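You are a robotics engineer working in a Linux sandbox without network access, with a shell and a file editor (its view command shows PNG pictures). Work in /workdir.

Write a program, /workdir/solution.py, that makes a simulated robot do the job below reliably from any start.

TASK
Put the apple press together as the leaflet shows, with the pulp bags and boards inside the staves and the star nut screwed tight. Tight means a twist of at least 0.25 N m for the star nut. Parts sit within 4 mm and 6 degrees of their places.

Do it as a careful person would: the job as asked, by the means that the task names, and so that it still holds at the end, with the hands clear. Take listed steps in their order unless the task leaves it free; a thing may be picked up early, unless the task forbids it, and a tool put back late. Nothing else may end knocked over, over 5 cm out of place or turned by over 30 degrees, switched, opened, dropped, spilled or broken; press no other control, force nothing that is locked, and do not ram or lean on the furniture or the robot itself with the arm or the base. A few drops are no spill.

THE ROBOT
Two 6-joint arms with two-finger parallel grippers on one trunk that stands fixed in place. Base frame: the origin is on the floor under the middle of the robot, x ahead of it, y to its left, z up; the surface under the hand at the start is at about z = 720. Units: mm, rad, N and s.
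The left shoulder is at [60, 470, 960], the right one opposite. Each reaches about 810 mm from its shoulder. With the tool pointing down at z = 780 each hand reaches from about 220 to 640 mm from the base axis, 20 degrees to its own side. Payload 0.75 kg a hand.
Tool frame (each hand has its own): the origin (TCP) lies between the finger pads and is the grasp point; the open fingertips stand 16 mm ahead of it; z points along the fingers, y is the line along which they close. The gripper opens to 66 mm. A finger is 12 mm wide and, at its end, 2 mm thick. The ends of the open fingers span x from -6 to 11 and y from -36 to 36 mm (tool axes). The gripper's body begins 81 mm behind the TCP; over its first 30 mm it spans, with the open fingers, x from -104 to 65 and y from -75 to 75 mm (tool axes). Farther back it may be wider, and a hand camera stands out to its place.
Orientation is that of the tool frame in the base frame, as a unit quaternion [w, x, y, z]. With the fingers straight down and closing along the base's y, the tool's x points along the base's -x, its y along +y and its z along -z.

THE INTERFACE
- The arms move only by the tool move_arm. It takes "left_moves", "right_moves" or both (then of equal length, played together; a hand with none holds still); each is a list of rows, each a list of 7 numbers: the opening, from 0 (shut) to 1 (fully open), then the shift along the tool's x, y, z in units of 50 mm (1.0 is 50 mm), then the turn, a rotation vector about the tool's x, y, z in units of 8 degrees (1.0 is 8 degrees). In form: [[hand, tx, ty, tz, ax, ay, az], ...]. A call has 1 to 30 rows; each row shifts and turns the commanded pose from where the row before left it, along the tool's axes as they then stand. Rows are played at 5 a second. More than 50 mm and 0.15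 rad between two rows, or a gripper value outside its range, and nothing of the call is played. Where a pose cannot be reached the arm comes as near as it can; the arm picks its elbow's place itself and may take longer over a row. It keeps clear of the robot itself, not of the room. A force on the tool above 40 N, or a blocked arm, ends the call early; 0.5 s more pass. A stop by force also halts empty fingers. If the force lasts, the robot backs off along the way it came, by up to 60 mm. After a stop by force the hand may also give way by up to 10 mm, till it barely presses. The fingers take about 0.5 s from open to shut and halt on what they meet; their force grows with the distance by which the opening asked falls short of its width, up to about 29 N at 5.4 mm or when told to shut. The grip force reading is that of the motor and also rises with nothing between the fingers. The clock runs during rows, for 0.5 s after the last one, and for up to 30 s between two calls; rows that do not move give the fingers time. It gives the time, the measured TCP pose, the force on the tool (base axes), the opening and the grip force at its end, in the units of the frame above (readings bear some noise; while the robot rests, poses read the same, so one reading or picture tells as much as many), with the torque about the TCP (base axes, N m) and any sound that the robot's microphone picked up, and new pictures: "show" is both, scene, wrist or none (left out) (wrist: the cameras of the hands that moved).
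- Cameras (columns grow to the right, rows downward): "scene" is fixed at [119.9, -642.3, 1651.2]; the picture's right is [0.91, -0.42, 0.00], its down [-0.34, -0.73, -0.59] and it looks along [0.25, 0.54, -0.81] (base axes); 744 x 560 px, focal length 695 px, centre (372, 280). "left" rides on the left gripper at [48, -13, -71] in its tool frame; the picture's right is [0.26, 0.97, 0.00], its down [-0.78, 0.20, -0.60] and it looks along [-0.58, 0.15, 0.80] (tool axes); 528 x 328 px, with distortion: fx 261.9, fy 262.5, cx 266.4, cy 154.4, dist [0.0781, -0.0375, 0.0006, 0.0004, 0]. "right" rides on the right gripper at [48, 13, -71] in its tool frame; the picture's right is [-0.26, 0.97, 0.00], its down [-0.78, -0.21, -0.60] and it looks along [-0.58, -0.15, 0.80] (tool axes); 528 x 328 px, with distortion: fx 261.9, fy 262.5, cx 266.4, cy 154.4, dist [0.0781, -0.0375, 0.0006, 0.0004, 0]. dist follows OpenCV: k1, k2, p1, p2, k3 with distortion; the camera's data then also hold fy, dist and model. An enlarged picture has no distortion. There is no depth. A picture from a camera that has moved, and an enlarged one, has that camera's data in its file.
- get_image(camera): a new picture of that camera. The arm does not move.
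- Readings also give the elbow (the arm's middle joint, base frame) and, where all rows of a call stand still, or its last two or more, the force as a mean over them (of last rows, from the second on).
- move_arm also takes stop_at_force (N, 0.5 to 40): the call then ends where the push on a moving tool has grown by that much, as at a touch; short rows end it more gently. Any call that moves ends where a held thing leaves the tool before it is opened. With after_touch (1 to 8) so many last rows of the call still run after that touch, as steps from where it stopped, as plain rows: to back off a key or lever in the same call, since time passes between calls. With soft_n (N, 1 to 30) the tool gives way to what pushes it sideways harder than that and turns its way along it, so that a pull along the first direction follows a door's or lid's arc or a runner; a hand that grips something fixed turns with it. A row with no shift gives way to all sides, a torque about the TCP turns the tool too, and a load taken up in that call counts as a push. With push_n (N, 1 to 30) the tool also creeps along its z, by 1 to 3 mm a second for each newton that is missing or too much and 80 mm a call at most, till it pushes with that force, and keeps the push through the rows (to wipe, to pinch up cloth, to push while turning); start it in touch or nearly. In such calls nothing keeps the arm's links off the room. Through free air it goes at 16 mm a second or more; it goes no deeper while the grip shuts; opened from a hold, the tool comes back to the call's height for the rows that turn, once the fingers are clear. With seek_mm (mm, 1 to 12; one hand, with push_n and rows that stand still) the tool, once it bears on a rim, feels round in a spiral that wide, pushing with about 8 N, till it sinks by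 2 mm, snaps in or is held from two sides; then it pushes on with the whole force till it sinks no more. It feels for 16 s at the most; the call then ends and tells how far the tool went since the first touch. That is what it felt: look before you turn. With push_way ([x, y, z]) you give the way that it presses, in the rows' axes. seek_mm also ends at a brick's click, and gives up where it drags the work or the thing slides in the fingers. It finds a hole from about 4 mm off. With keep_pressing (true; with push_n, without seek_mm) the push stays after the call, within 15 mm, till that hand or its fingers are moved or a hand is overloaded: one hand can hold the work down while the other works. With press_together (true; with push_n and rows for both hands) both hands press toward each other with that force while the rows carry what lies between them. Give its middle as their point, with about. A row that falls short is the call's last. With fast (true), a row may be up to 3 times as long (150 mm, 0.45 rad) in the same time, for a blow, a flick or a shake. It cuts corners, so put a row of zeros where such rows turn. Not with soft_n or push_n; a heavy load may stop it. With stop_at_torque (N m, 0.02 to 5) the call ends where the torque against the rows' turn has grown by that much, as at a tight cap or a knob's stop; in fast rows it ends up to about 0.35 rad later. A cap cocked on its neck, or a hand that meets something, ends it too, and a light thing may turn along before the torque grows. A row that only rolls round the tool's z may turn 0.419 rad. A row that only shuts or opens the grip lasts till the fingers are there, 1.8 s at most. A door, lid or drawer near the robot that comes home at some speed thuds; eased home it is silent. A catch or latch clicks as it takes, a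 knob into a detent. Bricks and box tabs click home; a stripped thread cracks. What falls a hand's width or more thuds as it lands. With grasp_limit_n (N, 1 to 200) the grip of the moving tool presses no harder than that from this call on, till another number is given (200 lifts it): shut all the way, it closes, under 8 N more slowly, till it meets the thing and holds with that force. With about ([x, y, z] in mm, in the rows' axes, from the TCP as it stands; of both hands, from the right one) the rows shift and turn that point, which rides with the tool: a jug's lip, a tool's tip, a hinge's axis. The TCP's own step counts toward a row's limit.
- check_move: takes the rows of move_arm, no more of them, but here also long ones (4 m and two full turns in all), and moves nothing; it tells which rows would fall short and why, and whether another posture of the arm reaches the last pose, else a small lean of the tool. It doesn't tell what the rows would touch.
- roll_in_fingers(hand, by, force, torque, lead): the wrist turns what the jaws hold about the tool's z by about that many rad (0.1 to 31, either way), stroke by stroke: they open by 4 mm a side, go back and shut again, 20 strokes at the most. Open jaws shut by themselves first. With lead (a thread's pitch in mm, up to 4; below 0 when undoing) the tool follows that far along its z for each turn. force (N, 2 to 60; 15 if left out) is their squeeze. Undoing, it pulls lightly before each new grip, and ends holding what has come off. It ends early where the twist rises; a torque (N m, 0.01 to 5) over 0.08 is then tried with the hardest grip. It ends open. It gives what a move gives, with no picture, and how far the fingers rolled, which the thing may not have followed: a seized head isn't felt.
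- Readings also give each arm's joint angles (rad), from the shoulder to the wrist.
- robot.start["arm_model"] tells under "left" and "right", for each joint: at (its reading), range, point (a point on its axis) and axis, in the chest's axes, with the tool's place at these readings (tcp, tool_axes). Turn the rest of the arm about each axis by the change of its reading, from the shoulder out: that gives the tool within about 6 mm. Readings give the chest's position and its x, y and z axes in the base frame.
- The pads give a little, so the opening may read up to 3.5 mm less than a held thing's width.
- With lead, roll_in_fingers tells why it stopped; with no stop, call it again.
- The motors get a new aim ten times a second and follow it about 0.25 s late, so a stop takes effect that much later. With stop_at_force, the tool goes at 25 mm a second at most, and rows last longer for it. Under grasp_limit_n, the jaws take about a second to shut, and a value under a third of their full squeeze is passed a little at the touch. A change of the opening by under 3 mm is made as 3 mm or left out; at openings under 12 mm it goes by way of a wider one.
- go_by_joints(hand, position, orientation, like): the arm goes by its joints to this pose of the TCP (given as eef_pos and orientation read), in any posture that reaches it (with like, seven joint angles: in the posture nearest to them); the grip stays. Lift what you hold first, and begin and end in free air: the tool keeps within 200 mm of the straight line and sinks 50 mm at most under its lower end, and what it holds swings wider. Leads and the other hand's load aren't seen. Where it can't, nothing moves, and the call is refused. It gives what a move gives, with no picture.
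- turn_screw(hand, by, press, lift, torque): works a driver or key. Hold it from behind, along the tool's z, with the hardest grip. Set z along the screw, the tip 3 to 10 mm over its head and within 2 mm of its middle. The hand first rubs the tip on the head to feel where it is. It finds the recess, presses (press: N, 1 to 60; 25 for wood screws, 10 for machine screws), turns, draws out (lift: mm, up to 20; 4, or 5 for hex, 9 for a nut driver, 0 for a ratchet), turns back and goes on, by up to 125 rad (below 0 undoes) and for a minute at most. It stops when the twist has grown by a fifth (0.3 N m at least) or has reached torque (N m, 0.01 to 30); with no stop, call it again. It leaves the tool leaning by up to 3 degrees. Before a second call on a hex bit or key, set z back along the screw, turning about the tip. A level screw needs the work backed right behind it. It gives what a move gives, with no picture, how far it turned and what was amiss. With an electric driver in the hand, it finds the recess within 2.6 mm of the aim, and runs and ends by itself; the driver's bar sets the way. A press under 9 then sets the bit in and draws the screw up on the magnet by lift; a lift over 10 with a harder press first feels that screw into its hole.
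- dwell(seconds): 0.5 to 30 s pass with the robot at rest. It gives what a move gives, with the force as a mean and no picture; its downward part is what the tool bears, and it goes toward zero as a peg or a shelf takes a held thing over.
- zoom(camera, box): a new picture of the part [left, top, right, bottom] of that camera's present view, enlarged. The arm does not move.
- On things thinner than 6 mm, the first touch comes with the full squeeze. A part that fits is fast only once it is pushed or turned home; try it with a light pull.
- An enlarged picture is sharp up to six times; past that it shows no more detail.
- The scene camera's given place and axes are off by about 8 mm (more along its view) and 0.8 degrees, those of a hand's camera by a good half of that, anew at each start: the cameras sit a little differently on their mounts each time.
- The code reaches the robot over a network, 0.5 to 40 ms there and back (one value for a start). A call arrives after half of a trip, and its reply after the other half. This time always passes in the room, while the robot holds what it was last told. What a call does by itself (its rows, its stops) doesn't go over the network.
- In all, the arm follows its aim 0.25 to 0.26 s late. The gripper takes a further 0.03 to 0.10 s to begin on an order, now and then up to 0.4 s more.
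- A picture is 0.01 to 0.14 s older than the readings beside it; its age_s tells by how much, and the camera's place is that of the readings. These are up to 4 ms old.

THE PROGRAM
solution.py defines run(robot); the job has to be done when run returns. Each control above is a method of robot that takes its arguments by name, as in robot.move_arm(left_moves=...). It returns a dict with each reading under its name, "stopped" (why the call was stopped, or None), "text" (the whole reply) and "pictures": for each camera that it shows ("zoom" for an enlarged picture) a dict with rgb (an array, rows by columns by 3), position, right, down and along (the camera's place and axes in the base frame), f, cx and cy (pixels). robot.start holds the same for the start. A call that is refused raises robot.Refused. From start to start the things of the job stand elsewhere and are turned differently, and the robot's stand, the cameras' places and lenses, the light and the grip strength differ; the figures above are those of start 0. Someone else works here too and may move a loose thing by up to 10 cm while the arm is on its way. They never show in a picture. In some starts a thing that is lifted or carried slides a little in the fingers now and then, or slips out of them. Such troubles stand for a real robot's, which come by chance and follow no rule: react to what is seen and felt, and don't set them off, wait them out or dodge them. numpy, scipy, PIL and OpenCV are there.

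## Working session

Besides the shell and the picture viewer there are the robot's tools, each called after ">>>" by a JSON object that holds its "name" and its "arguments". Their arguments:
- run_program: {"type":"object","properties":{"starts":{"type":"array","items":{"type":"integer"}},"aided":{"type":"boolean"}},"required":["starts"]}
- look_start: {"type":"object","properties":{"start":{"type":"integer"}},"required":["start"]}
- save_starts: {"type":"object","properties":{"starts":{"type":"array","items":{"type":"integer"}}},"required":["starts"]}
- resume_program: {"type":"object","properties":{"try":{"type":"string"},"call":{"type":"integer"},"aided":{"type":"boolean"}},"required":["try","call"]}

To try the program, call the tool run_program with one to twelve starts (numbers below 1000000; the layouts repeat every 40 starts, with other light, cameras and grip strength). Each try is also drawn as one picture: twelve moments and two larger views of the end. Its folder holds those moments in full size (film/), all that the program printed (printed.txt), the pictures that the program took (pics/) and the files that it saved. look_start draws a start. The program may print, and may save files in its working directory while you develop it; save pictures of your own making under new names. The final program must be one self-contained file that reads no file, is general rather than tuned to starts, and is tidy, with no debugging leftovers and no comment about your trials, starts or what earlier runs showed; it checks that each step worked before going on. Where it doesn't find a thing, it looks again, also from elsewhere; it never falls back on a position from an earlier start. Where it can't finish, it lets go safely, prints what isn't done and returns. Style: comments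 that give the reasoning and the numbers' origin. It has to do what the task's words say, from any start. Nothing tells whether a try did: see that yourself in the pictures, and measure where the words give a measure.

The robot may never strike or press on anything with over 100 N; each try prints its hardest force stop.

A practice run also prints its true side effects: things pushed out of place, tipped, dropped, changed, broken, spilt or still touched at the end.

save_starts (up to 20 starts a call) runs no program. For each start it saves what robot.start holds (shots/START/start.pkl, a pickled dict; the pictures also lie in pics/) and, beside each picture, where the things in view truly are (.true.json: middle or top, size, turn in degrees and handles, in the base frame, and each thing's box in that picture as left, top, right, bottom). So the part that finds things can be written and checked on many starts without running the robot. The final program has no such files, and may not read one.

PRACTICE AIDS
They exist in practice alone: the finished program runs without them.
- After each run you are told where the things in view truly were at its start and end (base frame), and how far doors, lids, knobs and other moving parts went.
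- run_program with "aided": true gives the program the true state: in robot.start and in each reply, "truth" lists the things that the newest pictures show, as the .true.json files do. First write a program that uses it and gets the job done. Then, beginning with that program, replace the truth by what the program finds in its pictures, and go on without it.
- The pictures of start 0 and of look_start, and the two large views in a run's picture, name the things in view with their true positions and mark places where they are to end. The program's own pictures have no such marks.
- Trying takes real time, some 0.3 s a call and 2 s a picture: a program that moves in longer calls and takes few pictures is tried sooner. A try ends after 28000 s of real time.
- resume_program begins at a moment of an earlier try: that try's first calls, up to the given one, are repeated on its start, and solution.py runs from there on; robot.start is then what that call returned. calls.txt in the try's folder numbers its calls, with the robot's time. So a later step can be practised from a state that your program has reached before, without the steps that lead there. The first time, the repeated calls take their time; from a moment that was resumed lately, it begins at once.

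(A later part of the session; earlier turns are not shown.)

```bash
cd /workdir; cat src/p70_grasps.py src/p74_plans.py
```

```text
# ------------------------------------------------------------------ grasps

PAD = np.array([3.0, 0.0, 10.0])    # the middle of the finger pads, in the tool's axes
BACK = 42.0                         # mm that the open hand comes in and draws off along its fingers


class Grasps:
    """The ways to pinch a kind of thing, and the turns after which the thing is the same as before.

    Each of `lines` is (point between the pads, closing direction, width, cost).  The hand comes from above,
    leaning about the closing direction by each of `tilts` (degrees), and either way round.
    """

    def __init__(self, kind, lines, tilts, period):
        self.period = rad(period)
        self.symmetries = np.array([turn(Z, rad(a)) for a in range(0, 360, period)])
        body, rows = Placed([(s, np.eye(4)) for s in kind.solids]), []
        for point, closing, width, cost in lines:
            for tilt in tilts:
                ahead = rot(closing * rad(tilt)) @ -Z
                for y in (closing, -closing):
                    R = np.c_[np.cross(y, ahead), y, ahead]
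                    G = pose(point - R @ PAD, R)
                    if Placed(hand_solids(G, width)[2:]).gap(body, 6) >= 6:
                        rows.append((G, width, cost))
        self.poses, self.widths, self.costs = (np.array(column) for column in zip(*rows))

    def only(self, G, width):
        """The same thing with this one grasp."""
        single = copy.copy(self)
        single.poses, single.widths, single.costs = G[None], np.array([width]), np.zeros(1)
        return single


def half_round_lines(r, flat, z):
    """From flat to round face.  The spindle stands at the flat's middle, so the finger has to go in beside it."""
    lines = []
    for x in (0, 11, -11, 16, -16, 21, -21):
        top = math.sqrt(r * r - max(abs(x) - 3, 0) ** 2)
        lines.append(((x, (top + flat) / 2, z), Y, top - flat, abs(x) / 20))
    return lines


TILTS = range(-80, 81, 8)
GRASPS = {
    STAVE: Grasps(STAVE, [((0, 0, STAVE_LENGTH - 8), X, 10, 0), ((0, 0, STAVE_LENGTH - 8), Y, 22, 0.8)], TILTS, 180),
    BAG: Grasps(BAG, half_round_lines(50, 9, 76), TILTS, 360),
    BOARD: Grasps(BOARD, half_round_lines(52, 8, 10.5), TILTS, 360),
    BLOCK: Grasps(BLOCK, [((0, 0, 21), X, 56, 0)], TILTS, 15),
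    WASHER: Grasps(WASHER, [((0, 0, 8.5), X, 42, 0)], TILTS, 15),
    NUT: Grasps(NUT, [((0, 0, 22), Y, 49, 0), ((0, 0, 22), X, 56, 0.6)], TILTS, 60),
    HOOP: Grasps(HOOP, [((66, 0, 35), X, 7, 0)], TILTS, 180)}


def strain(q, tools):
    """What speaks against postures: a leaning hand, and joints near their ends or the arm near its full stretch."""
    tilt = np.arccos(np.clip(-tools[..., 2, 2], -1, 1))
    room = np.minimum(q - Q_LOW, Q_HIGH - q)
    cost = 0.5 * tilt ** 2 + (np.maximum(0, 1 - room / [0.2, 0.2, 0.4, 0.4, 0.3, 0.3]) ** 2).sum(-1)
    return np.where(reachable(q, 0.03), cost, np.inf)


class Berth:
    """A pose at which a thing is taken or left, and what each grasp of each arm would cost there.

    `way` are the shifts (base axes) that lead the held thing from there into free air, `room` is how far each
    open finger stands off the thing, `toll` is what speaks against the berth itself, and the hand has to be able
    to turn the thing there by the angle `stroke`, clockwise.
    """

    def __init__(self, cell, thing, T, way, room, toll=0.0, seat=None, stroke=0.0):
        self.cell, self.thing, self.T, self.room, self.toll, self.seat = cell, thing, T, room, toll, seat
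        self.way, self.grasps, self.known, self.stroke = [pose(w) for w in way], GRASPS[thing.kind], {}, stroke

    def survey(self, arm, grasps):
        """Postures and their strain for every symmetry and grasp, heedless of obstacles."""
        if (arm, grasps) not in self.known:
            tools = (self.T @ grasps.symmetries)[:, None] @ grasps.poses
            turned = [self.T @ turn(Z, -a) @ inv(self.T) @ tools for a in np.arange(self.stroke, 0.01, -rad(20))]
            tools = np.array([w @ tools for w in self.way[::-1]] + [tools @ shift(z=-BACK), tools] + turned[::-1]
                             + [t @ shift(z=-BACK) for t in turned[:1]])
            q = arm.joints_for(tools)
            steady = np.abs(np.diff(q, axis=0)).max((0, 3)) < 1.0
            cost = strain(q, tools)
            self.known[arm, grasps] = q, np.where(steady, (cost[len(self.way) + 1] + cost.max(0)) / 2 + self.toll, np.inf)
        return self.known[arm, grasps]

    @cached_property
    def obstacles(self):
        return self.cell.obstacles(None, but=[self.thing])

    def least(self, arm, grasps):
        """For each grasp, what it costs at the very least."""
        return self.survey(arm, grasps)[1].min(0)

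    def cost(self, arm, grasps, k):
        """What grasp k costs with the obstacles in mind, and the symmetry to use."""
        if (arm, grasps, k) not in self.known:
            q, strains = self.survey(arm, grasps)
            width, best = grasps.widths[k], (np.inf, 0)
            for s in np.argsort(strains[:, k]):
                if strains[s, k] >= best[0]:
                    break
                fingers, rest = 6.0, 8.0        # clearances that are enough; much less is only a last resort
                for n, posture in list(enumerate(q[:, s, k]))[::-1]:
                    solids = arm.solids(posture, min(width + 2 * self.room * (n >= len(self.way)), FULL_OPENING))
                    fingers = Placed(solids[:2]).gap(self.obstacles, fingers)
                    rest = Placed(solids[2:]).gap(self.obstacles, rest) if fingers > 0 else 0
                    if rest < 5:
                        break
                else:
                    cramped = 1.5 * (1 - fingers / 6) ** 2 + 3 * max(0, 1 - fingers) + (8 - rest)
                    best = min(best, (strains[s, k] + cramped, s))
            self.known[arm, grasps, k] = best
        return self.known[arm, grasps, k]


class Held:
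    """Stands in for a berth where the thing is in a hand already, or where any grasp will do."""

    def __init__(self, thing, grasps):
        self.thing, self.grasps, self.T = thing, grasps, thing.T

    def least(self, arm, grasps):
        return np.full(len(grasps.poses), 0 if self.thing.holder in (arm, None) else np.inf)

    def cost(self, arm, grasps, k):
        return 0.0, 0


class Transfer:
    """The cheapest way, if it costs less than `bound`, for an arm to bring a thing from a source to a target."""

    def __init__(self, arms, pairs, bound=np.inf):
        self.cost = np.inf
        options = []
        for source, target in pairs:
            for arm in arms:
                least = source.least(arm, source.grasps) + target.least(arm, source.grasps) + source.grasps.costs
                options += [(least[k], k, arm, source, target) for k in np.flatnonzero(least < bound)]
        for least, k, arm, source, target in sorted(options, key=lambda o: o[0]):
            if least >= self.cost:
                break
            grasps = source.grasps
            there, end = target.cost(arm, grasps, k)
            here, start = source.cost(arm, grasps, k) if there < np.inf else (0, 0)
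            if here + there + grasps.costs[k] < min(self.cost, bound):
                self.cost, self.width = here + there + grasps.costs[k], grasps.widths[k]
                self.arm, self.source, self.target = arm, source, target
                # The tool's pose in the thing's axes, and the thing's pose when it is put down.
                self.grasp = grasps.symmetries[start] @ grasps.poses[k]
                self.goal = target.T @ grasps.symmetries[end] @ inv(grasps.symmetries[start])

    def __bool__(self):
        return bool(self.cost < np.inf)


# ------------------------------------------------------------------- plans

class Seat:
    """A part's place in the press, given in the pan's axes.

    The part begins to enter it `mouth` mm higher up and has to be `within` so many mm of its line by then.
    Each of `ways` is (cost, points in the seat's axes from just over the mouth out into free air), and each
    of `strokes` is (cost, angle by which the part is turned there before it is let go).
    """

    def __init__(self, kind, local, mouth, within, room, ways, strokes=((0, 0),)):
        self.kind, self.local, self.mouth, self.within, self.room = kind, local, mouth, within, room
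        self.ways, self.strokes = ways, strokes


def on_spindle(kind, z):
    mouth = SPINDLE_TOP - z
    return Seat(kind, shift(z=z), mouth, 0.9, 5, [(0, [(0, 0, mouth + 4.5), (0, 0, mouth + 32)]),
                                                  (0.4, [(0, 0, mouth + 4.5), (0, 0, mouth + 16)])])


# A stave that came straight down could catch on the board, 4 mm beside it.  So it comes in low: from outside
# or, where the arm is too short for that, from the side on which there is no stave yet.
STAVE_WAYS = [(toll + extra, [(0, 0, 23), (2, 0, high - 2), (x, y, high)])
              for high, extra in ((55, 0), (36, 0.3)) for x, y, toll in ((22, 0, 0), (9, 22, 0.2), (9, -22, 0.2))]
BAG_SEATS = [Seat(BAG, turn(Z, a) @ shift(z=FLOOR), 18.5, 1.3, 3, [(0, [(0, 0, 24), (0, 0, 42), (0, 25, 45)])])
             for a in (0, math.pi)]
BOARD_SEATS = [Seat(BOARD, turn(Z, a) @ shift(z=115), 0, 1.3, 3, [(0, [(0, 0, 6), (0, 0, 24), (0, 25, 27)])])
               for a in (0, math.pi)]
STAVE_SEATS = [Seat(STAVE, turn(Z, rad(30 * k)) @ shift(POCKET_RADIUS, 0, FLOOR), 18.5, 0.9, 3, STAVE_WAYS)
               for k in range(12)]
HOOP_SEAT = Seat(HOOP, shift(z=132), 18, 0.9, 4, [(0, [(0, 0, 22), (0, 0, 68)])])
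BLOCK_SEAT, WASHER_SEAT = on_spindle(BLOCK, 131), on_spindle(WASHER, 159.5)
# The nut is first set on the spindle's top.  It is turned by whole sixths, so that the grip is the same each time.
STROKES = [(0, rad(120)), (0.8, rad(60))]
NUT_SEAT = Seat(NUT, shift(z=SPINDLE_TOP - 1), 0, 0.9, 8.5, [(0, [(0, 0, 5.5), (0, 0, 30)])], STROKES)
# The leaflet's steps 2 to 9.  Within a step the order is free.
STEPS = [BAG_SEATS, BOARD_SEATS, STAVE_SEATS[:6], STAVE_SEATS[6:], [HOOP_SEAT], [BLOCK_SEAT], [WASHER_SEAT], [NUT_SEAT]]
DETOUR = 2.0        # what it costs to put a thing down on the way and take it anew


class Planner(Survey):
    """Choosing the order of the parts, and for each the arm, the grasp and any stop on the way."""

    def __init__(self, robot):
        super().__init__(robot)
        self.shunned = []       # places that proved not to be bare table

    def loose(self, kind):
        return [t for t in self.all_of(kind) if t.seat is None]

    def sources(self, things):
        sources = []
        for thing in things:
            if thing.holder:
                sources.append(Held(thing, GRASPS[thing.kind].only(inv(thing.local), thing.holder.width + 1)))
            else:
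                # What the other arm might reach as well is left for it.
                toll = 0.0005 * (900 - max(np.linalg.norm(centre(thing) - shoulder(a.sign)) for a in self.arms))
                sources.append(Berth(self, thing, thing.T, [(0, 0, 20), (0, 0, 45)], 8.5, max(toll, 0)))
        return sources

    def berths(self, seat, thing):
        T = self.pan.T @ seat.local
        berths = [Berth(self, thing, T, np.array(way) @ T[:3, :3].T, seat.room, toll + extra, seat, stroke)
                  for toll, way in seat.ways for extra, stroke in seat.strokes]
        return [b for b in berths if Placed(thing.solids(b.way[-1] @ T)).gap(b.obstacles, 8) >= 8]

    def order(self, seats):
        """The seats in an order in which no part stands in the way of a later one.

        It is found backwards: with all of them filled, the part that is easiest to take out goes in last.
        """
        things, order = list(self.things), []
        parts = {seat: copy.copy(self.probe) for seat in seats}
        for seat, part in parts.items():
            part.kind, part.local = seat.kind, self.pan.T @ seat.local

        def cost(seat):
            anyhow = Held(parts[seat], GRASPS[seat.kind])
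            return Transfer(self.arms, [(anyhow, berth) for berth in self.berths(seat, parts[seat])]).cost

        while parts:
            self.things = things + list(parts.values())
            order.insert(0, min(parts, key=cost))
            del parts[order[0]]
        self.things = things
        return order

    def level_at(self, x, y, radius):
        """The height of the table or work board at a place, or None if there is an edge within the radius."""
        for board in self.all_of(MAT) + self.all_of(TRAY):
            corners, at = board.kind.solids[0].corners[:, :2], apply(inv(board.T), (x, y, TABLE))[:2]
            inside = np.minimum(at - corners.min(0), corners.max(0) - at).min()
            if inside > -radius:
                return BOARD_TOP if inside > radius else None
        return TABLE

    def stations(self, thing):
        """Berths at which a thing can stand upright for a moment, round the pan and clear of everything."""
        mesh, stations = thing.kind.mesh, []
        radius = np.linalg.norm((mesh.corners - mesh.middle)[:, :2], axis=1).max()
        others = Placed([s for t in self.things if t is not thing and not t.holder
                         for s in t.solids()[t.kind in (MAT, TRAY):]] + [(STAND, np.eye(4))])
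        column = Solid(prism(circle(radius, 8), 0, 100))
        turns = np.arange(0, GRASPS[thing.kind].period - 0.01, rad(30))
        for x, y in self.pan.T[:2, 3] + np.mgrid[-140:141:35, -280:281:35].reshape(2, -1).T:
            level = self.level_at(x, y, radius + 6)
            if level and all(math.hypot(x - p[0], y - p[1]) > 45 for p in self.shunned):
                gap = Placed([(column, shift(x, y, level))]).gap(others, 45)
                stations += [Berth(self, thing, shift(x, y, level) @ turn(Z, a) @ shift(*-mesh.middle[:2]),
                                   [(0, 0, 6), (0, 0, 36)], 6, (45 - gap) / 60) for a in turns if gap > 15]
        return stations

    def plan(self, seat, things, detour=DETOUR):
        """The first transfer on the cheapest way of one of these things to a seat, directly or by a station."""
        sources, targets = self.sources(things), self.berths(seat, things[0])
        best = Transfer(self.arms, [(s, t) for s in sources for t in targets])
        if best.cost < detour + 0.5:
            return best
        total = best.cost
        source = min(sources, key=lambda s: Transfer(self.arms, [(s, Held(s.thing, s.grasps))]).cost)
        stations = self.stations(source.thing)
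        stations.sort(key=lambda s: s.toll + self.random.random()
                      + max(np.linalg.norm(s.T[:3, 3] - shoulder(a.sign)) for a in self.arms) / 300)
        for n, station in enumerate(stations):
            if n >= 150 and total < np.inf:
                break
            first = Transfer(self.arms, [(source, station)], total - detour)
            if first:
                second = Transfer(self.arms, [(station, t) for t in targets], total - detour - first.cost)
                if second:
                    best, total = first, first.cost + second.cost + detour
        if not best:
            raise Stuck(f"no way was found to bring a {seat.kind.name} to its place")
        return best
```

```bash
cd /workdir; cat src/p75_hands.py src/p90_job.py
```

```text
# ---------------------------------------------------------------- handling

class Lost(Exception):
    """A thing is not where it was thought to be, on the table or in the hand."""

    def __init__(self, thing):
        super().__init__(f"a {thing.kind.name} is not where it was")
        self.thing = thing


def misfit(thing, T):
    """How far (mm, degrees) a thing is from a pose, or from the nearest that its symmetry makes the same."""
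    D = inv(T) @ thing.T
    period = GRASPS[thing.kind].period
    twist = 0 if thing.kind in (BLOCK, WASHER, NUT) else math.degrees(wrap(heading(D), period))
    off = centre(thing) - apply(T, thing.kind.mesh.middle)
    off[2] = max(abs(off[2]) - 2.5, 0)      # what it rests on sets its height, which pictures tell to 2.5 mm
    return np.array([np.linalg.norm(off), math.hypot(lean(D), twist)])


def wound(T, nut, angle):
    """The pose T as it is carried along when a nut at the pose `nut` is turned clockwise down its thread."""
    x, y = nut[:2, 3]
    return shift(x, y, -PITCH * angle / (2 * math.pi)) @ turn(Z, -angle) @ shift(-x, -y) @ T


class Hands(Planner):
    """Taking things up and putting them down, under the eyes of all three cameras."""

    def __init__(self, robot):
        super().__init__(robot)
        self.sighted = {}       # each camera's pose when it was last corrected by the pan

    # Looking.

    def sees(self, camera, thing):
        return self.in_sight(camera.T, camera, samples(thing), self.bodies(but=[thing]) + self.robot_solids())

    def pictures_of(self, thing):
        """New pictures from those cameras that have a thing in sight, each first corrected by the pan if it can be."""
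        pictures = []
        for camera in self.cameras:
            if self.sees(camera, thing) > 0.2:
                fresh = camera in self.sighted and apart(camera.T, self.sighted[camera])[0] < 10
                if (thing is not self.pan and not fresh and self.sees(camera, self.pan) > 0.2
                        and self.sight_pan([self.picture(camera, samples(self.pan))])):
                    self.sighted[camera] = camera.T
                pictures.append(self.picture(camera, samples(thing), 14))
        return pictures

    def look(self, thing, doubts, about=None, least=LIKE_ENOUGH - 0.05):
        """Fit a thing anew, allowing that it has moved by each of `doubts` in turn.  Returns whether it was seen.

        A wider doubt wins only by a clearly better fit, as it gives more room to a false one.
        """
        pictures = self.pictures_of(thing)
        if not pictures:
            return False
        about = shift(*thing.kind.mesh.middle) if about is None else about
        before, best = self.belief.P.copy(), (least - 0.05, None, None)
        for doubt in doubts:
            thing.loosen(doubt, about)
            fit = self.fit(thing, pictures)
            if fit.likeness > best[0] + 0.05:
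                best = fit.likeness, fit, self.belief.P
            self.belief.P = before.copy()
            if fit.likeness > 0.5 and fit.surprise < 4.5:
                break
        if best[1]:
            self.belief.P = best[2]
            best[1].accept()
        return bool(best[1])

    def look_in_hand(self, arm):
        """See how a thing sits in the fingers now: it can slide along the pads and turn between them."""
        thing = arm.load
        doubts = [spread((1, 0.2, 1), (0.3, 1.5, 0.3)), spread((4, 0.5, 4), (1.5, 6, 1.5)), spread((8, 1, 8), (4, 18, 4))]
        if arm.dropped:
            raise Lost(thing)
        return self.look(thing, doubts, inv(thing.local) @ shift(*PAD))

    def check_pan(self):
        """The pan stands free, so it may have been shifted with all that is in it."""
        shares = {camera: self.sees(camera, self.pan) for camera in self.cameras}
        # Filled, it shows mostly faint edges: its likeness is then about 0.3, and under 0.1 if it is 3 mm off.
        if self.look(self.pan, [spread((mm, mm, 0), (0, 0, mm / 2)) for mm in (0.15, 3, 14)], least=0.2):
            self.sighted.update({camera: camera.T for camera in shares if shares[camera] > 0.2})
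        elif max(shares.values()) > 0.5:
            raise Lost(self.pan)

    def watch(self, arm, points, postures, thing, anew=False):
        """Have the other hand's camera on these points of a thing, well clear of these postures of this arm.

        A held thing turns most easily about the line along which the fingers close, which shows best along that line.
        """
        other, closing = self.other(arm), arm.tool_at(postures[0])[:3, 1]
        avoid = Placed([s for q in postures for s in arm.with_load(q)])
        screens = arm.solids(postures[0])
        eye = other.camera.T
        if (not anew and np.linalg.norm(eye[:3, 3] - points.mean(0)) < 400 and abs(eye[:3, 2] @ closing) > 0.4
                and Placed(other.solids()).gap(avoid, 40) >= 40
                and self.in_sight(eye, other.camera, points, self.bodies([thing]) + screens + other.solids()) > 0.7):
            return

        def cost(T, _):
            sameness = np.maximum(0, 1 - np.linalg.norm(T[:, :3, 3] - eye[:3, 3], axis=1) / 150)
            return -2.5 * np.abs(T[:, :3, 2] @ closing) + 5 * anew * sameness

        for share, far in ((0.85, 340), (0.6, 430), (0.35, 600)):
            q = self.viewpoint(other, points, (210, far), (10, 60), cost, share, [thing], avoid, screens)
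            way = q is not None and self.route(other, other.q, q)
            if way:
                return other.follow(other.through(way))
        self.go(other, HOME)

    # Taking.

    def approach(self, arm, T):
        """Go to a tool pose, the other arm drawing back if it stands too near."""
        q, other = arm.joints_for(T), self.other(arm)
        if Placed(arm.with_load(q)).gap(Placed(other.solids()), 35) < 35:
            self.go(other, HOME)
        self.go(arm, q)

    def bring(self, arm, T, onward, point, within, tries):
        """Home in on the tool pose T till a point (tool axes) is so near its line towards the pose `onward`."""
        way = unit(onward[:3, 3] - T[:3, 3])
        for k in range(tries + 1):
            miss = apply(arm.tool, point) - apply(T, point)
            if (np.linalg.norm(np.cross(miss, way)) < within and abs(miss @ way) < 2.5) or k == tries:
                break
            arm.home_in(T, onward)

    def reach(self, transfer):
        """Bring the open fingers round a thing.  Returns False if it is no longer where the plan took it to be."""
        arm, thing = transfer.arm, transfer.source.thing
        opening = min(transfer.width + 2 * transfer.source.room, FULL_OPENING)
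        if abs(arm.opening - opening) > 3:
            arm.set_opening(opening)
        arm.anchor()
        self.approach(arm, thing.T @ transfer.grasp @ shift(z=-BACK))
        planned = thing.T
        if not self.look(thing, [spread((1, 1, 0.3), (0.3, 0.3, 1)), spread((6, 6, 1), (1, 1, 8))]):
            raise Lost(thing)
        if (np.array(apart(thing.T, planned)) > (6, 8)).any():
            return False
        tool = thing.T @ transfer.grasp
        # The hand is put in line while its fingertips are still short of the thing, and once more round it.
        for short, within in ((26, 1.5), (0, 2.0)):
            arm.glide(tool @ shift(z=-short), speed=0.35)
            self.bring(arm, tool @ shift(z=-short), tool @ shift(z=10), PAD, within, 3)
        return True

    def take(self, transfer):
        arm, berth, thing = transfer.arm, transfer.source, transfer.source.thing
        if not self.reach(transfer):
            return False
        if not arm.pinch(transfer.width):
            self.let_go(arm, transfer.width + 2 * berth.room)
            raise Lost(thing)
        self.hold(arm, thing)
        arm.glide(*[w @ arm.tool for w in berth.way], speed=0.35)
        return True

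    def hold(self, arm, thing):
        """The pads centre the thing and turn it square to them; along them it may be anywhere near."""
        arm.load, arm.gripped = thing, arm.width
        thing.put(thing.T, spread(0, 0), arm)
        thing.loosen(spread((2, 1.2, 2), (1.5, 3, 2)), inv(thing.local) @ shift(*PAD))

    # Putting down.

    def let_go(self, arm, opening):
        if arm.load:
            arm.load.put(arm.load.T, spread(1, 1))
        arm.load = None
        arm.set_opening(opening)
        arm.glide(arm.tool @ shift(z=-BACK), gain=0)

    def arrive(self, transfer):
        """Bring the held thing to just over the mouth of its berth.  Returns False if the plan no longer holds."""
        arm, berth, thing = transfer.arm, transfer.target, transfer.arm.load

        def tool(way):
            return way @ transfer.goal @ inv(thing.local)

        def steady():
            """Whether the thing is seen, and sits in the fingers much as the plan took it to."""
            if not self.look_in_hand(arm):
                self.watch(arm, points, postures, thing, anew=True)
                if not self.look_in_hand(arm):
                    raise Lost(thing)
            return (np.array(apart(inv(thing.local), transfer.grasp)) < (4, 4)).all()

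        low, high = berth.way[0], berth.way[-1]
        postures = [arm.joints_for(tool(w)) for w in berth.way + [shift(z=60) @ high]]
        postures += self.sweep(arm, tool(np.eye(4)), transfer.goal, berth.stroke)
        points = np.r_[samples(thing, low @ transfer.goal), samples(thing, high @ transfer.goal)]
        self.watch(arm, points, postures, thing)
        planned = self.pan.T
        self.check_pan()
        if (np.array(apart(self.pan.T, planned)) > (0.8, 0.8)).any():
            return False
        self.approach(arm, tool(high))
        if not steady():
            return False
        arm.glide(*[tool(w) for w in berth.way[::-1]], speed=0.35, gain=0.4)
        if not steady():
            arm.glide(*[w @ inv(low) @ arm.tool for w in berth.way[1:]], speed=0.35, gain=0)
            return False
        self.bring(arm, tool(low), tool(np.eye(4)), thing.local[:3, 3], berth.seat.within if berth.seat else 3, 5)
        return True

    def sink(self, arm, goal, height):
        """Push the held thing down, by its command, till it would be so high over the pose `goal`."""
        left = arm.load.T[2, 3] - goal[2, 3] - height
        if left > 0:
            arm.nudge(*[-Z * s for s in np.linspace(0, left, math.ceil(left / 3) + 1)[1:]])
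        return arm.load.T[2, 3] - goal[2, 3]

    def enter(self, arm, goal, mouth):
        """Get the held thing through the mouth of its seat.  Returns whether it went in.

        Where it catches, the soft arm presses it on the rim with some 7 N while a small circle finds the opening.
        """
        height = self.sink(arm, goal, max(mouth - 11, 0))
        for radius in (2.5, 3.5):
            if height > mouth - 5.5:
                arm.nudge(*[radius * (rot(Z * rad(a)) @ X) for a in range(0, 361, 45)], np.zeros(3))
                height = arm.load.T[2, 3] - goal[2, 3]
        return height <= mouth - 5.5

    def sweep(self, arm, T, nut, angle):
        """Postures all through a stroke from the tool pose T, and drawn back from those."""
        return [arm.joints_for(wound(T, nut, a) @ shift(z=z))
                for a in np.arange(0, angle + 0.01, rad(30)) for z in (0, -BACK)]

    def wind(self, arm, T, nut, angle, pace=7, **options):
        """Take the tool from pose T round a nut at that pose, at so many degrees a row."""
        poses = [wound(T, nut, angle * share) for share in eased(abs(angle) / rad(pace))]
        arm.follow(list(arm.joints_for(np.array(poses))), **options)

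    def deliver(self, transfer, leeway):
        """Put the held thing down within `leeway` (mm, degrees) of its berth.  Returns False if it is still held."""
        arm, berth, thing, goal = transfer.arm, transfer.target, transfer.arm.load, transfer.goal
        if not self.arrive(transfer):
            return False
        mouth = berth.seat.mouth if berth.seat else 0
        if not mouth or self.enter(arm, goal, mouth):
            # Pressed hard, the arm would give way sideways and drag the thing along.
            if self.sink(arm, goal, -1.0) > 2.5 and mouth:
                self.sink(arm, goal, -2.0)
            if berth.stroke:
                self.wind(arm, shift(z=-2) @ goal @ inv(thing.local), goal, berth.stroke, gain=0)
            if self.look_in_hand(arm) and (misfit(thing, goal) < leeway).all():
                self.let_go(arm, arm.gripped + 1 + 2 * berth.room)
                return True
        rise = shift(z=goal[2, 3] - thing.T[2, 3])
        arm.glide(*[w @ rise @ arm.tool for w in berth.way], speed=0.3, gain=0)
        return False


# --------------------------------------------------------------------- job

NUT_DOWN = 171.5        # the washer's top, over the table
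TWIST = 0.35            # N m.  The task asks 0.25; the stop counts only what is beyond the joints' friction.
PROOF = 0.6             # N m as read, of which up to 0.2 is the joints' friction.  At 1.2 the whole press turns.


class Job(Hands):
    """The leaflet's steps, each part checked in its place before the next."""

    def __init__(self, robot):
        super().__init__(robot)
        self.tight = False

    def held(self):
        return [arm.load for arm in self.arms if arm.load]

    def find_again(self, thing):
        """Look for a thing that was moved or has fallen: where it was, then near there, then all over the table."""
        x, y, _ = centre(thing)
        arm = thing.holder
        thing.put(thing.T, spread(4, 4))
        thing.seat = None
        if arm:
            arm.load = None
            self.let_go(arm, arm.gripped + 8)
        elif thing in self.things and not self.confirm([thing]):
            return
        self.things = [t for t in self.things if t is not thing]
        near = np.clip([x - 140, x + 140, y - 140, y + 140], WORK_AREA[[0, 0, 2, 2]], WORK_AREA[[1, 1, 3, 3]])
        for region in (near, WORK_AREA):
            if not self.hunt([thing], self.cover(region, 3), region):
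                return
        raise Stuck(f"a {thing.kind.name} was lost")

    def draw_off(self, arm):
        """Get an arm that was stopped off whatever it has met."""
        if arm.dropped:
            raise Lost(arm.load)
        if arm.load:
            arm.glide(shift(z=25) @ arm.tool, gain=0)
        else:
            self.let_go(arm, arm.width + 8)

    def attempt(self, step, *arguments):
        """Try a step.  If it is cut short, make sure again of where things are and return None."""
        try:
            return step(*arguments)
        except (Interrupted, Lost) as trouble:
            troubles = [trouble]
        for _ in range(6):
            try:
                if isinstance(troubles[-1], Lost):
                    self.find_again(troubles[-1].thing)
                else:
                    self.draw_off(troubles[-1].arm)
                troubles.pop()
            except (Interrupted, Lost) as trouble:
                troubles = [t for t in troubles if isinstance(t, Lost)] + [trouble]
            if not troubles:
                return None
        raise Stuck("one mishap led to another")

    def move_once(self, seat, things, detour, leeway):
        """One transfer towards a seat.  Returns the thing if it was put down, else None."""
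        transfer = self.plan(seat, self.held() or things, detour)
        thing = transfer.source.thing
        if not (thing.holder or self.take(transfer)):
            return None
        if not self.deliver(transfer, leeway if transfer.target.seat else (10, 2.5)):
            return None
        if not self.look(thing, [spread(0.5, 0.5), spread(4, 4), spread(8, 12)]):
            raise Lost(thing)
        return thing

    def settle(self, thing, seat):
        """From now on it goes with the pan.  What it rests on tells its height and level better than a picture."""
        x, y, _ = centre(thing)
        middle = thing.kind.mesh.middle
        level = shift(x, y, TABLE + seat.local[2, 3] + middle[2]) @ turn(Z, heading(thing.T)) @ shift(*-middle)
        thing.put(level, spread(0.8, 0.8), self.pan)
        thing.seat = seat

    def fill(self, seat):
        things, detour = self.loose(seat.kind), DETOUR
        for attempt in range(12):
            # The task allows 4 mm and 6 degrees; at first, half of that is kept for what the cameras may miss.
            leeway = np.array([2.0, 3.2]) * (1 + attempt / 15)
            moved = self.attempt(self.move_once, seat, things, detour, leeway)
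            for thing in self.loose(seat.kind):
                if not thing.holder and (misfit(thing, self.pan.T @ seat.local) < leeway + 0.5).all():
                    return self.settle(thing, seat)
            if moved:
                things, detour = [moved], 3 * detour
        raise Stuck(f"a {seat.kind.name} would not go into its place")

    # The nut.

    def follow_nut(self, nut):
        """See how far round and down the nut is.  Returns its height over the washer."""
        if not self.look(nut, [spread((0.5, 0.5, 1), (0.3, 0.3, 4)), spread(3, (2, 2, 15))]):
            raise Lost(nut)
        return nut.T[2, 3] - TABLE - NUT_DOWN

    def proves_tight(self, arm, nut):
        """Turn on by 2 degrees at a time, some 0.2 N m each on a tight nut, till the twist itself reads enough."""
        start = arm.tool
        for k in range(8):
            self.wind(arm, wound(start, nut.T, rad(2 * k)), nut.T, rad(2), gain=0)
            if arm.reply[arm.name + "_wrist_torque"][2] > PROOF:
                return True
        return False

    def screw(self, nut):
        """Stroke by stroke, with the hand leaning as far as its reach demands.  Returns whether the nut got tight."""
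        berths = [Berth(self, nut, nut.T, [], 8.5, toll, stroke=stroke) for toll, stroke in STROKES]
        grip = Transfer(self.arms, [(berth, Held(nut, berth.grasps)) for berth in berths])
        if not grip:
            raise Stuck("no hand can turn the nut")
        arm, stroke, tight = grip.arm, grip.source.stroke, False
        self.watch(arm, samples(nut), self.sweep(arm, nut.T @ grip.grasp, nut.T, stroke), nut)
        if not self.reach(grip):
            return False
        start = nut.T
        # The thread is 4 1/4 turns long.  A nut that has slipped round is taken anew.
        for _ in range(round(6 * 2 * math.pi / stroke)):
            height, tool = self.follow_nut(nut), nut.T @ grip.grasp
            if apart(arm.tool, tool)[1] > 8 or apart(nut.T, start)[1] > 15 or not arm.pinch(grip.width):
                break
            try:
                # A stop takes effect a row late, so the last turns are slow lest the whole press be turned.
                self.wind(arm, shift(z=-1) @ tool, nut.T, stroke, 7 if height > 3 else 4.5, gain=0, stop_at_torque=TWIST)
            except Interrupted as stop:
                tight = "torque" in str(stop) and height < 4 and self.proves_tight(arm, nut)
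                arm.anchor()
            turned = wrap(heading(tool @ inv(arm.tool)) - stroke / 2) + stroke / 2
            nut.put(wound(nut.T, nut.T, turned) @ turn(Z, stroke), spread((0.5, 0.5, 1), (0.5, 0.5, 2)), self.pan)
            arm.set_opening(FULL_OPENING)
            if turned < stroke - rad(6) or tight:
                break
            end = shift(z=-PITCH * stroke / (2 * math.pi)) @ wound(tool, nut.T, stroke)
            self.wind(arm, end, nut.T, -stroke, gain=0.3)
        self.let_go(arm, FULL_OPENING)
        return tight

    def tighten(self):
        for _ in range(8):
            nut = self.all_of(NUT)[0]
            if not nut.seat:
                self.fill(NUT_SEAT)
            if self.attempt(self.screw, nut):
                self.tight = True
                return
        raise Stuck("the nut would not come tight")

    # The whole job.

    def open_seats(self, seats):
        return [seat for seat in seats if all(thing.seat is not seat for thing in self.things)]

    def work(self):
        for arm in self.arms:
            arm.anchor()
        self.survey()
        for step in STEPS:
            for seat in self.order(self.open_seats(step)):
                self.fill(seat)
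        self.tighten()

    def undone(self):
        names = [seat.kind.name for step in STEPS for seat in self.open_seats(step)]
        parts = [f"put in {names.count(name)} x {name}" for name in dict.fromkeys(names)]
        return ", ".join(parts + ["screw the nut tight"] * (not self.tight))

    def put_aside(self, thing):
        """Stand a held thing on the table, or failing that let it go as low down as its arm can bring it."""
        for _ in range(3):
            if thing.holder:
                source, = self.sources([thing])
                transfer = Transfer(self.arms, [(source, station) for station in self.stations(thing)[::5]])
                if transfer:
                    self.attempt(self.deliver, transfer, (30, 30))

    def withdraw(self):
        """Leave with empty hands, clear of the work."""
        for thing in self.held():
            self.put_aside(thing)
        for arm in sorted(self.arms, key=lambda a: np.linalg.norm(a.tool[:3, 3] - shoulder(a.sign))):
            self.go(arm, HOME)


def run(robot):
    job = Job(robot)
    for step in (job.work, job.withdraw):
        try:
            step()
        except (Stuck, Lost, Interrupted, robot.Refused) as trouble:
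            print("Stopped:", trouble)
    print("Not done: " + job.undone() if job.undone() else "The press is put together and its nut is tight.")
```

```bash
cd /workdir; cat src/p72_survey.py src/p65_search.py
```

```text
# ------------------------------------------------------------------ survey

WORK_AREA = np.array([190, 740, -680, 600])     # x from, to, y from, to: the table as far as an arm reaches
# Round the rim and on the spindle's top; a camera that has these in view sees the whole pan.
PAN_POINTS = np.r_[ring(circle(92, 16), 46), [[0, 0, SPINDLE_TOP]]]
SPOUT_POINTS = np.array([[0, -99, 30], [0, -104, 28], [0, -109, 24]])
PAN_DOUBT = spread((25, 25, 0.3), (0.03, 0.03, 5))      # it stands flat on the table
LIKE_ENOUGH = 0.33      # close up, parts come to a likeness of 0.45 to 0.8, and grain and shadows to under 0.25


def samples(thing, T=None):
    """Some points all over a thing's surface, a little outside it; of the pan, those that parts do not cover."""
    if thing.kind is PAN:
        return apply(thing.T, PAN_POINTS)
    mesh = thing.kind.mesh
    some = slice(None, None, len(mesh.points) // 40 + 1)
    return apply(thing.T if T is None else T, mesh.points[some] + 0.5 * mesh.outward[some])


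def centre(thing):
    return apply(thing.T, thing.kind.mesh.middle)


class Survey(Cell):
    """Finding the pan, calibrating on it, and finding everything else."""

    def __init__(self, robot):
        super().__init__(robot)
        self.pan = None
        self.probe = Thing(self.belief, PAN, np.eye(4), spread(1, 1))      # stands in for candidates

    def nearest_arm(self, point):
        return min(self.arms, key=lambda arm: np.linalg.norm(point - shoulder(arm.sign)))

    def weigh(self, kind, T, doubt, pictures):
        """Fit a candidate: its likeness and its pose."""
        self.probe.kind = kind
        self.probe.put(T, doubt)
        fit = Fit(self.probe, pictures, self.bodies())
        return fit.likeness, fit.T

    # The pan is the landmark for everything else.

    def find_pan(self):
        for arm in sorted(self.arms, key=lambda a: abs(a.tool[1, 3])):
            self.go(arm, HOME)
        for x, y in ((430, -30), (430, -30), (400, -220), (400, 160), (560, -30)):
            arm = self.arms[y < 0] if abs(y) > 100 else self.arms[self.random.integers(2)]
            q = self.viewpoint(arm, np.array([[x, y, TABLE + 40]]), (380, 430), (62, 88))
            if q is not None:
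                self.go(arm, q)
                pictures = [self.picture(arm.camera)]
                weighed = [self.weigh(PAN, T, spread((6, 6, 0.3), (0.03, 0.03, 8)), pictures)
                           for T in search(PAN, pictures, WORK_AREA, TABLE, 5)]
                value, T = max(weighed, key=lambda w: w[0], default=(0, None))
                if value > LIKE_ENOUGH:
                    self.pan = self.add(PAN, shift(*T[:2, 3], TABLE) @ turn(Z, heading(T)), PAN_DOUBT)
                    return
        raise Stuck("the pan was not found")

    def calibrate(self):
        """Show the pan to each hand's camera from all sorts of postures."""
        views = []
        for arm in sorted(self.arms, key=lambda a: -effort(a.q, HOME)):
            been = [arm.q]

            def sameness(_, q):
                distance = np.min([np.linalg.norm((q - b) * [2, 2, 2, 1, 1.5, 0.7], axis=1) for b in been], 0)
                return -2.5 * np.minimum(distance, 1.8)

            for elevation in ((65, 88), (50, 70), (30, 50), (55, 80), (30, 50), (40, 60)):
                points = samples(self.pan)
                q = self.viewpoint(arm, points, (240, 380), elevation, sameness, 0.75)
                if q is not None:
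                    self.go(arm, q)
                    been.append(q)
                    views.append((self.picture(arm.camera, points, 35), [a.reading for a in self.arms]))
                    self.sight_pan([views[-1][0]])
            self.go(arm, HOME)
        # The first fits began degrees off, where errors do not add up linearly.  So all are done again.
        now = [a.reading for a in self.arms]
        for owner in self.arms + [a.camera for a in self.arms]:
            self.belief.restart(owner.block, np.diag(owner.doubt ** 2))
        self.pan.put(self.pan.T, PAN_DOUBT)
        good = []
        for picture, readings in views + [(None, now)]:
            for arm, reading in zip(self.arms, readings):
                arm.arrive(reading)
            if picture and self.sight_pan([picture]):
                good.append(picture.freeze())
        if any(sum(p.camera is a.camera for p in good) < 3 for a in self.arms):
            raise Stuck("the arms could not be calibrated on the pan")
        self.find_spout(good)

    def sight_pan(self, pictures):
        """Correct cameras and arms by the pan, where these pictures show enough of it."""
        fit = self.fit(self.pan, pictures)
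        good = fit.amount > 40 and fit.likeness > 0.3 and fit.surprise < 9
        if good:
            fit.accept()
        return good

    def find_spout(self, pictures):
        """Turn the pan's frame by whole pockets till its -y is where something red sticks out from the rim."""
        ways = [self.pan.T @ turn(Z, rad(30 * k)) for k in range(12)]
        red = []
        for T in ways:
            points = apply(T, SPOUT_POINTS)
            red.append(np.mean([0] + [v for p in pictures
                                      for v in p.colour_of(points, "red")[self.outside_pan(p, points)]]))
        order = np.argsort(red)
        if red[order[-1]] < red[order[-2]] + 0.15:
            raise Stuck("the pan's spout was not made out")
        self.pan.relabel(turn(Z, rad(30 * order[-1])))

    def outside_pan(self, picture, points):
        """Which points a picture shows against something else than the pan."""
        eye = picture.T[:3, 3]
        beyond = points + (points - eye) * ((points[:, 2] - TABLE - 10) / (eye[2] - points[:, 2]))[:, None]
        return unhidden(picture, beyond, self.bodies())

    # The loose things.

    def cover(self, region, times):
        """Wide pictures, frozen, that show each place in a region so many times."""
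        places = np.stack(np.meshgrid(np.arange(*region[:2], 45.0), np.arange(*region[2:], 45.0), TABLE + 25),
                          -1).reshape(-1, 3)
        places = places[np.linalg.norm(places - centre(self.pan), axis=1) > 110]
        lacking, pictures, eyes = np.full(len(places), float(times)), [], [np.zeros(3)]
        near = np.linalg.norm(places[:, None] - places, axis=2) < 130

        def sameness(T, _):
            return -np.minimum(np.min([np.linalg.norm(T[:, :3, 3] - e, axis=1) for e in eyes], 0), 150) / 100

        for arm in sorted(self.arms, key=lambda a: -effort(a.q, HOME)):
            mine = np.array([self.nearest_arm(p) is arm for p in places])
            for _ in range(3 * times):
                worst = np.argmax(near @ (lacking * mine))
                if near[worst] @ (lacking * mine) < 5:
                    break
                some = near[worst] & (lacking > 0)
                q = self.viewpoint(arm, places[some], (300, 420), (48, 85), sameness, 0.7)
                if q is None:
                    lacking[some] *= 0.4
                    continue
                self.go(arm, q)
                pictures.append(self.picture(arm.camera))
                self.sight_pan(pictures[-1:])
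                eyes.append(pictures[-1].freeze().T[:3, 3])
                seen = unhidden(pictures[-1], places, self.bodies()) & (np.linalg.norm(places - eyes[-1], axis=1) < 540)
                lacking = np.maximum(lacking - seen, 0)
        return pictures

    def candidates(self, kind, pictures, region, count, level=(TABLE + BOARD_TOP) / 2):
        """Places in frozen pictures where a thing of this kind may be, as (likeness, pose), the surest first."""
        weighed = []
        for T in search(kind, pictures, region, level, count):
            middle = apply(T, kind.mesh.middle)
            near = [p for p in pictures if unhidden(p, middle[None], self.bodies())[0]]
            near = sorted(near, key=lambda p: np.linalg.norm(p.T[:3, 3] - middle) / p.f)[:4]
            if near:
                doubt = spread((6, 6, 0.5), (0.1, 0.1, 2)) if kind in (RACK, MAT, LEAFLET) else spread(4, 4)
                value, T = self.weigh(kind, T, doubt, near)
                weighed.append((value * (0.7 if len(near) == 1 else 1), T))
        return sorted(weighed, key=lambda w: -w[0])

    def vacant(self, kind, T):
        """Whether a thing could be at T without lying in another."""
        others = Placed([s for t in self.things if t.kind not in (MAT, TRAY) for s in t.solids()])
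        return Placed([(s, T) for s in kind.solids]).gap(others, 0) > -5

    def confirm(self, things):
        """Look closely at each thing from two directions.  Those that prove not to be there are returned."""
        looks = {t: [] for t in things}      # (direction, whether it was seen)

        def undecided():
            return [t for t in things if sum(ok for _, ok in looks[t]) < 2 and sum(not ok for _, ok in looks[t]) < 2]

        def novelty(thing, eyes):
            ways = eyes - centre(thing)
            ways = ways / np.linalg.norm(ways, axis=-1, keepdims=True)
            return np.min([np.linalg.norm(ways - way, axis=-1) for way, _ in looks[thing] + [(-Z, True)]], 0)

        while undecided():
            target = min(undecided(), key=lambda t: min(np.linalg.norm(centre(t) - a.tool[:3, 3]) for a in self.arms))
            arm, q = self.nearest_arm(centre(target)), None
            for share, far in ((0.9, 320), (0.6, 450)):
                q = q if q is not None else self.viewpoint(
                    arm, samples(target), (190, far), (35, 85),
                    lambda T, _: -4 * np.minimum(novelty(target, T[:, :3, 3]), 0.6), share, but=[target])
            if q is None:
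                looks[target].append((Z, False))
                continue
            self.go(arm, q)
            eye = arm.camera.T[:3, 3]
            for thing in undecided():
                bodies = self.bodies(but=[thing]) + self.robot_solids()
                if thing is target or (novelty(thing, eye) > 0.4 and np.linalg.norm(eye - centre(thing)) < 400 and
                                       self.in_sight(arm.camera.T, arm.camera, samples(thing), bodies) > 0.9):
                    pictures = [self.picture(arm.camera, samples(thing), 22)]
                    fit = self.fit(thing, pictures)
                    if thing.kind is HOOP and fit.likeness > LIKE_ENOUGH:
                        self.find_lugs(thing, fit)
                        fit = self.fit(thing, pictures)
                    looks[thing].append((unit(eye - centre(thing)), fit.likeness > LIKE_ENOUGH))
                    if fit.likeness > LIKE_ENOUGH:
                        fit.accept()
        false = [t for t in things if sum(ok for _, ok in looks[t]) < 2]
        for thing in things:
            if thing not in false:
                self.ground(thing)
        return false

    def ground(self, thing):
        """Where a thing seems to lie flat on the table or a work board, believe that it does."""
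        T, bottom = thing.T, apply(thing.T, thing.kind.mesh.corners)[:, 2].min()
        for rest, _ in thing.kind.rests:
            tipped = np.cross(T[:3, :3] @ rest[2, :3], Z)
            x, y, z = centre(thing)
            z -= apply(rest, thing.kind.mesh.middle)[2]
            level = TABLE if z < (TABLE + BOARD_TOP) / 2 else BOARD_TOP
            if np.linalg.norm(tipped) < rad(2.5) and abs(z - level) < 4 and abs(bottom - level) < 5:
                A = np.array([[0, 0, 1, y, -x, 0], [0, 0, 0, 1, 0, 0], [0, 0, 0, 0, 1, 0]]) @ thing.twist()
                H = np.diag(1 / np.square([0.4, rad(0.4), rad(0.4)]))
                return self.belief.learn(A, np.zeros((3, 3)), H, H @ [level - z, *tipped[:2]])

    def find_lugs(self, hoop, fit):
        """The band fits equally well at any turn and outweighs the lugs, so they are sought by themselves."""
        lugs, turns = Mesh(*LUGS), np.radians(np.arange(-90, 90, 2.0))
        support = np.zeros(len(turns))
        for picture, d in zip(fit.pictures, fit.delta.reshape(-1, 7)):
            for k, angle in enumerate(turns):
                o = Outline(picture, lugs, moved(fit.start, d) @ turn(Z, angle), picture.robot_solids)
                edges = picture.edges_at(o.uv, direction_bins(o.normals), 2)
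                red = picture.colour_at(o.within, "red")
                support[k] += o.weights @ (edges + 0.3 * red) / (o.weights.sum() + 10)
        best = turns[np.argmax(support + 0.02 * (turns == 0))]
        if abs(best) > rad(3):
            hoop.relabel(turn(Z, best))
            hoop.loosen(spread(0, (0, 0, 2)), np.eye(4))

    def hunt(self, things, pictures, region):
        """Find these things in frozen pictures, and make sure of each.  Returns those that were not found."""
        self.things = [t for t in self.things if t not in things]
        kinds = dict.fromkeys(t.kind for t in things)
        places = {k: [T for value, T in self.candidates(k, pictures, region, 3 + 3 * sum(t.kind is k for t in things))
                      if value > 0.15] for k in kinds}
        missing = list(things)
        for _ in range(4):
            tried = []
            for thing in missing:
                places[thing.kind] = [T for T in places[thing.kind] if self.vacant(thing.kind, T)]
                if places[thing.kind]:
                    thing.put(places[thing.kind].pop(0), spread(4, 4))
                    self.things.append(thing)
                    tried.append(thing)
            if not tried:
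                break
            false = self.confirm(tried)
            self.things = [t for t in self.things if t not in false]
            missing = [t for t in missing if t not in self.things]
        return missing

    def find_leaflet(self):
        """It stands behind the pan, higher than anything else."""
        x, y = self.pan.T[:2, 3]
        pictures = []
        for arm in self.arms * 2:
            q = self.viewpoint(arm, np.array([[x + 250, y, TABLE + 110]]), (430, 600), (25, 55),
                               lambda T, _: -3 * T[:, 0, 2])
            if q is not None:
                self.go(arm, q)
                pictures.append(self.picture(arm.camera).freeze())
                self.go(arm, HOME)
            if len(pictures) > 1:
                for value, T in self.candidates(LEAFLET, pictures, (x + 150, x + 480, y - 300, y + 300), 4, TABLE)[:1]:
                    if value > LIKE_ENOUGH:
                        self.add(LEAFLET, T, spread(2, 1))
                        self.unexplored = UNEXPLORED[:1]
                        return
        raise Stuck("the leaflet was not found")

    def find_boards(self, pictures):
        """The bare work board, and the one with the staves.  Returns whether both are known now."""
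        if not self.all_of(TRAY):
            for value, T in self.candidates(RACK, pictures, WORK_AREA, 4, BOARD_TOP)[:1]:
                if value > 0.25:
                    self.add_rack(T, pictures)
        if self.all_of(TRAY) and not self.all_of(MAT):
            y = self.pan.T[1, 3]
            beyond = (WORK_AREA[2], y) if centre(self.all_of(TRAY)[0])[1] > y else (y, WORK_AREA[3])
            for value, T in self.candidates(MAT, pictures, (*WORK_AREA[:2], *beyond), 6, TABLE)[:1]:
                if value > 0.3:
                    self.add(MAT, T, spread(2, 1))
        return bool(self.all_of(MAT))

    def add_rack(self, T, pictures):
        def wooden(T):
            points = apply(T, ring(rectangle(100, 200) + [170, 0], 0))
            return np.mean([0] + [v for p in pictures for v in p.colour_of(points, "beech")[unhidden(p, points)]])

        # Shifted by one socket it would fit nearly as well, so those places are weighed too.
        near = sorted(pictures, key=lambda p: -unhidden(p, apply(T, RACK.mesh.corners)).sum())[:4]
        T = max((self.weigh(RACK, T @ shift(x, y), spread((2, 2, 0.5), (0.1, 0.1, 1)), near)
                 for x, y in ((0, 0), (0, 44), (0, -44), (62, 0), (-62, 0))), key=lambda w: w[0])[1]
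        # Its board goes on for 250 mm on one side of the staves.
        T = max((T, T @ turn(Z, math.pi)), key=wooden)
        self.add(TRAY, T, spread(1, 0.5))
        for socket in SOCKETS:
            self.add(STAVE, T @ socket, spread((1.5, 1.5, 1), (1, 1, 2)))

    def survey(self):
        self.find_pan()
        self.calibrate()
        self.find_leaflet()
        missing = [Thing(self.belief, kind, np.eye(4), spread(1, 1))
                   for kind in (HOOP, BAG, BAG, BLOCK, NUT, WASHER, BOARD, BOARD)]
        x, y = self.pan.T[:2, 3]
        # The parts are laid out within an arm's length of the pan; failing that, the whole table is searched.
        for region in (np.clip([x - 220, x + 200, y - 480, y + 440], WORK_AREA[[0, 0, 2, 2]], WORK_AREA[[1, 1, 3, 3]]),
                       WORK_AREA, WORK_AREA):
            pictures = self.cover(region, 3)
            complete = self.find_boards(pictures)
            missing = self.hunt(missing, pictures, WORK_AREA)
            if complete and not missing:
                self.unexplored = []
                return
        lost = [t.kind.name for t in missing] + [k.name for k in (TRAY, MAT) if not self.all_of(k)]
        raise Stuck("not found: " + ", ".join(lost))


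# --------------------------------------------------------------- searching

def unhidden(picture, points, bodies=()):
    """Which points (base axes) a picture shows, not behind the robot or these bodies."""
    view = inv(picture.T)
    seen = apply(view, points)
    shown = picture.shows(seen)
    shown[shown] = ~hidden(seen[shown], [(b, view @ T) for b, T in picture.robot_solids + list(bodies)])
    return shown


def sketch(picture, mesh, T):
    """A few points of a mesh's edges as a picture would show them, relative to the mesh's middle."""
    C = inv(picture.T) @ T
    index, outer = mesh.edges_from(inv(C)[:3, 3])
    points, outward = apply(C, mesh.points[index]), mesh.outward[index] @ C[:3, :3].T
    uv = picture.pixels(points)
    along = picture.pixels(points + 0.1 * mesh.tangents[index] @ C[:3, :3].T) - uv
    weights = np.cumsum(np.linalg.norm(along, axis=1) * mesh.lengths[index] * np.where(outer, 1.0, 0.5))
    count = int(30 + mesh.radius / 2)
    some = np.searchsorted(weights, (np.arange(count) + 0.5) / count * weights[-1])
    middle = picture.pixels(apply(C, mesh.middle))
    return (uv[some] - middle, direction_bins(along[some, ::-1] * [-1, 1]),
            picture.pixels(points[some] - 3 * outward[some]) - middle,
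            picture.pixels((points + 5 * outward)[some[outer[some]]]) - middle)


def search(kind, pictures, region, level, count, rests=None):
    """The likeliest poses of a thing that lies at about this level in (x from, to, y from, to), best first.

    Wherever the pictures show its colour, its edges are laid over them in every way that it can lie.
    """
    mesh, found = kind.mesh, []
    step = max(4.0, mesh.radius / 25)
    grid = np.stack(np.meshgrid(np.arange(*region[:2], step), np.arange(*region[2:], step)), -1).reshape(-1, 2)
    for rest, period in rests or kind.rests:
        places = np.c_[grid, np.full(len(grid), level + apply(rest, mesh.middle)[2])]
        shown = np.array([unhidden(p, places) for p in pictures])
        pixels = np.array([p.pixels(apply(inv(p.T), places)) for p in pictures], np.float32)
        px_per_mm = [p.f / np.linalg.norm(places[s] - p.T[:3, 3], axis=1).mean() if s.any() else 1
                     for p, s in zip(pictures, shown)]
        coloured = np.array([p.colour_at(uv, kind.colour, int(1.6 * mesh.radius * k) + 1)
                             for p, uv, k in zip(pictures, pixels, px_per_mm)]) > 0.16
        worth = np.flatnonzero((coloured & shown).sum(0) > 0.65 * shown.sum(0))
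        turns = math.ceil(period * mesh.radius / (1.9 * step))
        ways = [turn(Z, period * k / turns) @ rest for k in range(turns)]
        # Within a tile the thing looks the same but for a shift.
        tiles = np.unique(grid[worth] // (20 * step), axis=0, return_inverse=True)[1].ravel()
        for tile in np.unique(tiles):
            here = worth[tiles == tile]
            merit, views = np.zeros((turns, len(here))), np.full(len(here), 0.6)
            centre = shift(*grid[here].mean(0), level)
            for v in np.argsort(-shown[:, here].mean(1) * np.minimum(px_per_mm, 1.2))[:5]:
                if shown[v, here].any():
                    p, at, seen = pictures[v], pixels[v, here][:, None], shown[v, here]
                    blur = min((2, 4, 7), key=lambda b: abs(b - 0.75 * step * px_per_mm[v]))
                    views += seen
                    for k, way in enumerate(ways):
                        uv, bins, within, without = sketch(p, mesh, centre @ way)
                        merit[k] += seen * (p.edges_at(at + uv, bins, blur).mean(1)
                                            + 0.4 * p.colour_at(at + within, kind.colour).mean(1)
                                            - 0.15 * p.colour_at(at + without, kind.colour).mean(1))
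            merit /= views
            for i in np.argsort(-merit.max(0))[:6]:
                found.append((merit[:, i].max(), shift(*grid[here[i]], level) @ ways[merit[:, i].argmax()], id(rest)))
    kept = []
    for merit, T, rest in sorted(found, key=lambda f: -f[0]):
        if len(kept) < count and all(r != rest or apart(T @ shift(*mesh.middle), K @ shift(*mesh.middle))[0]
                                     > 0.3 * mesh.radius for K, r in kept):
            kept.append((T, rest))
    return [T for T, _ in kept]
```

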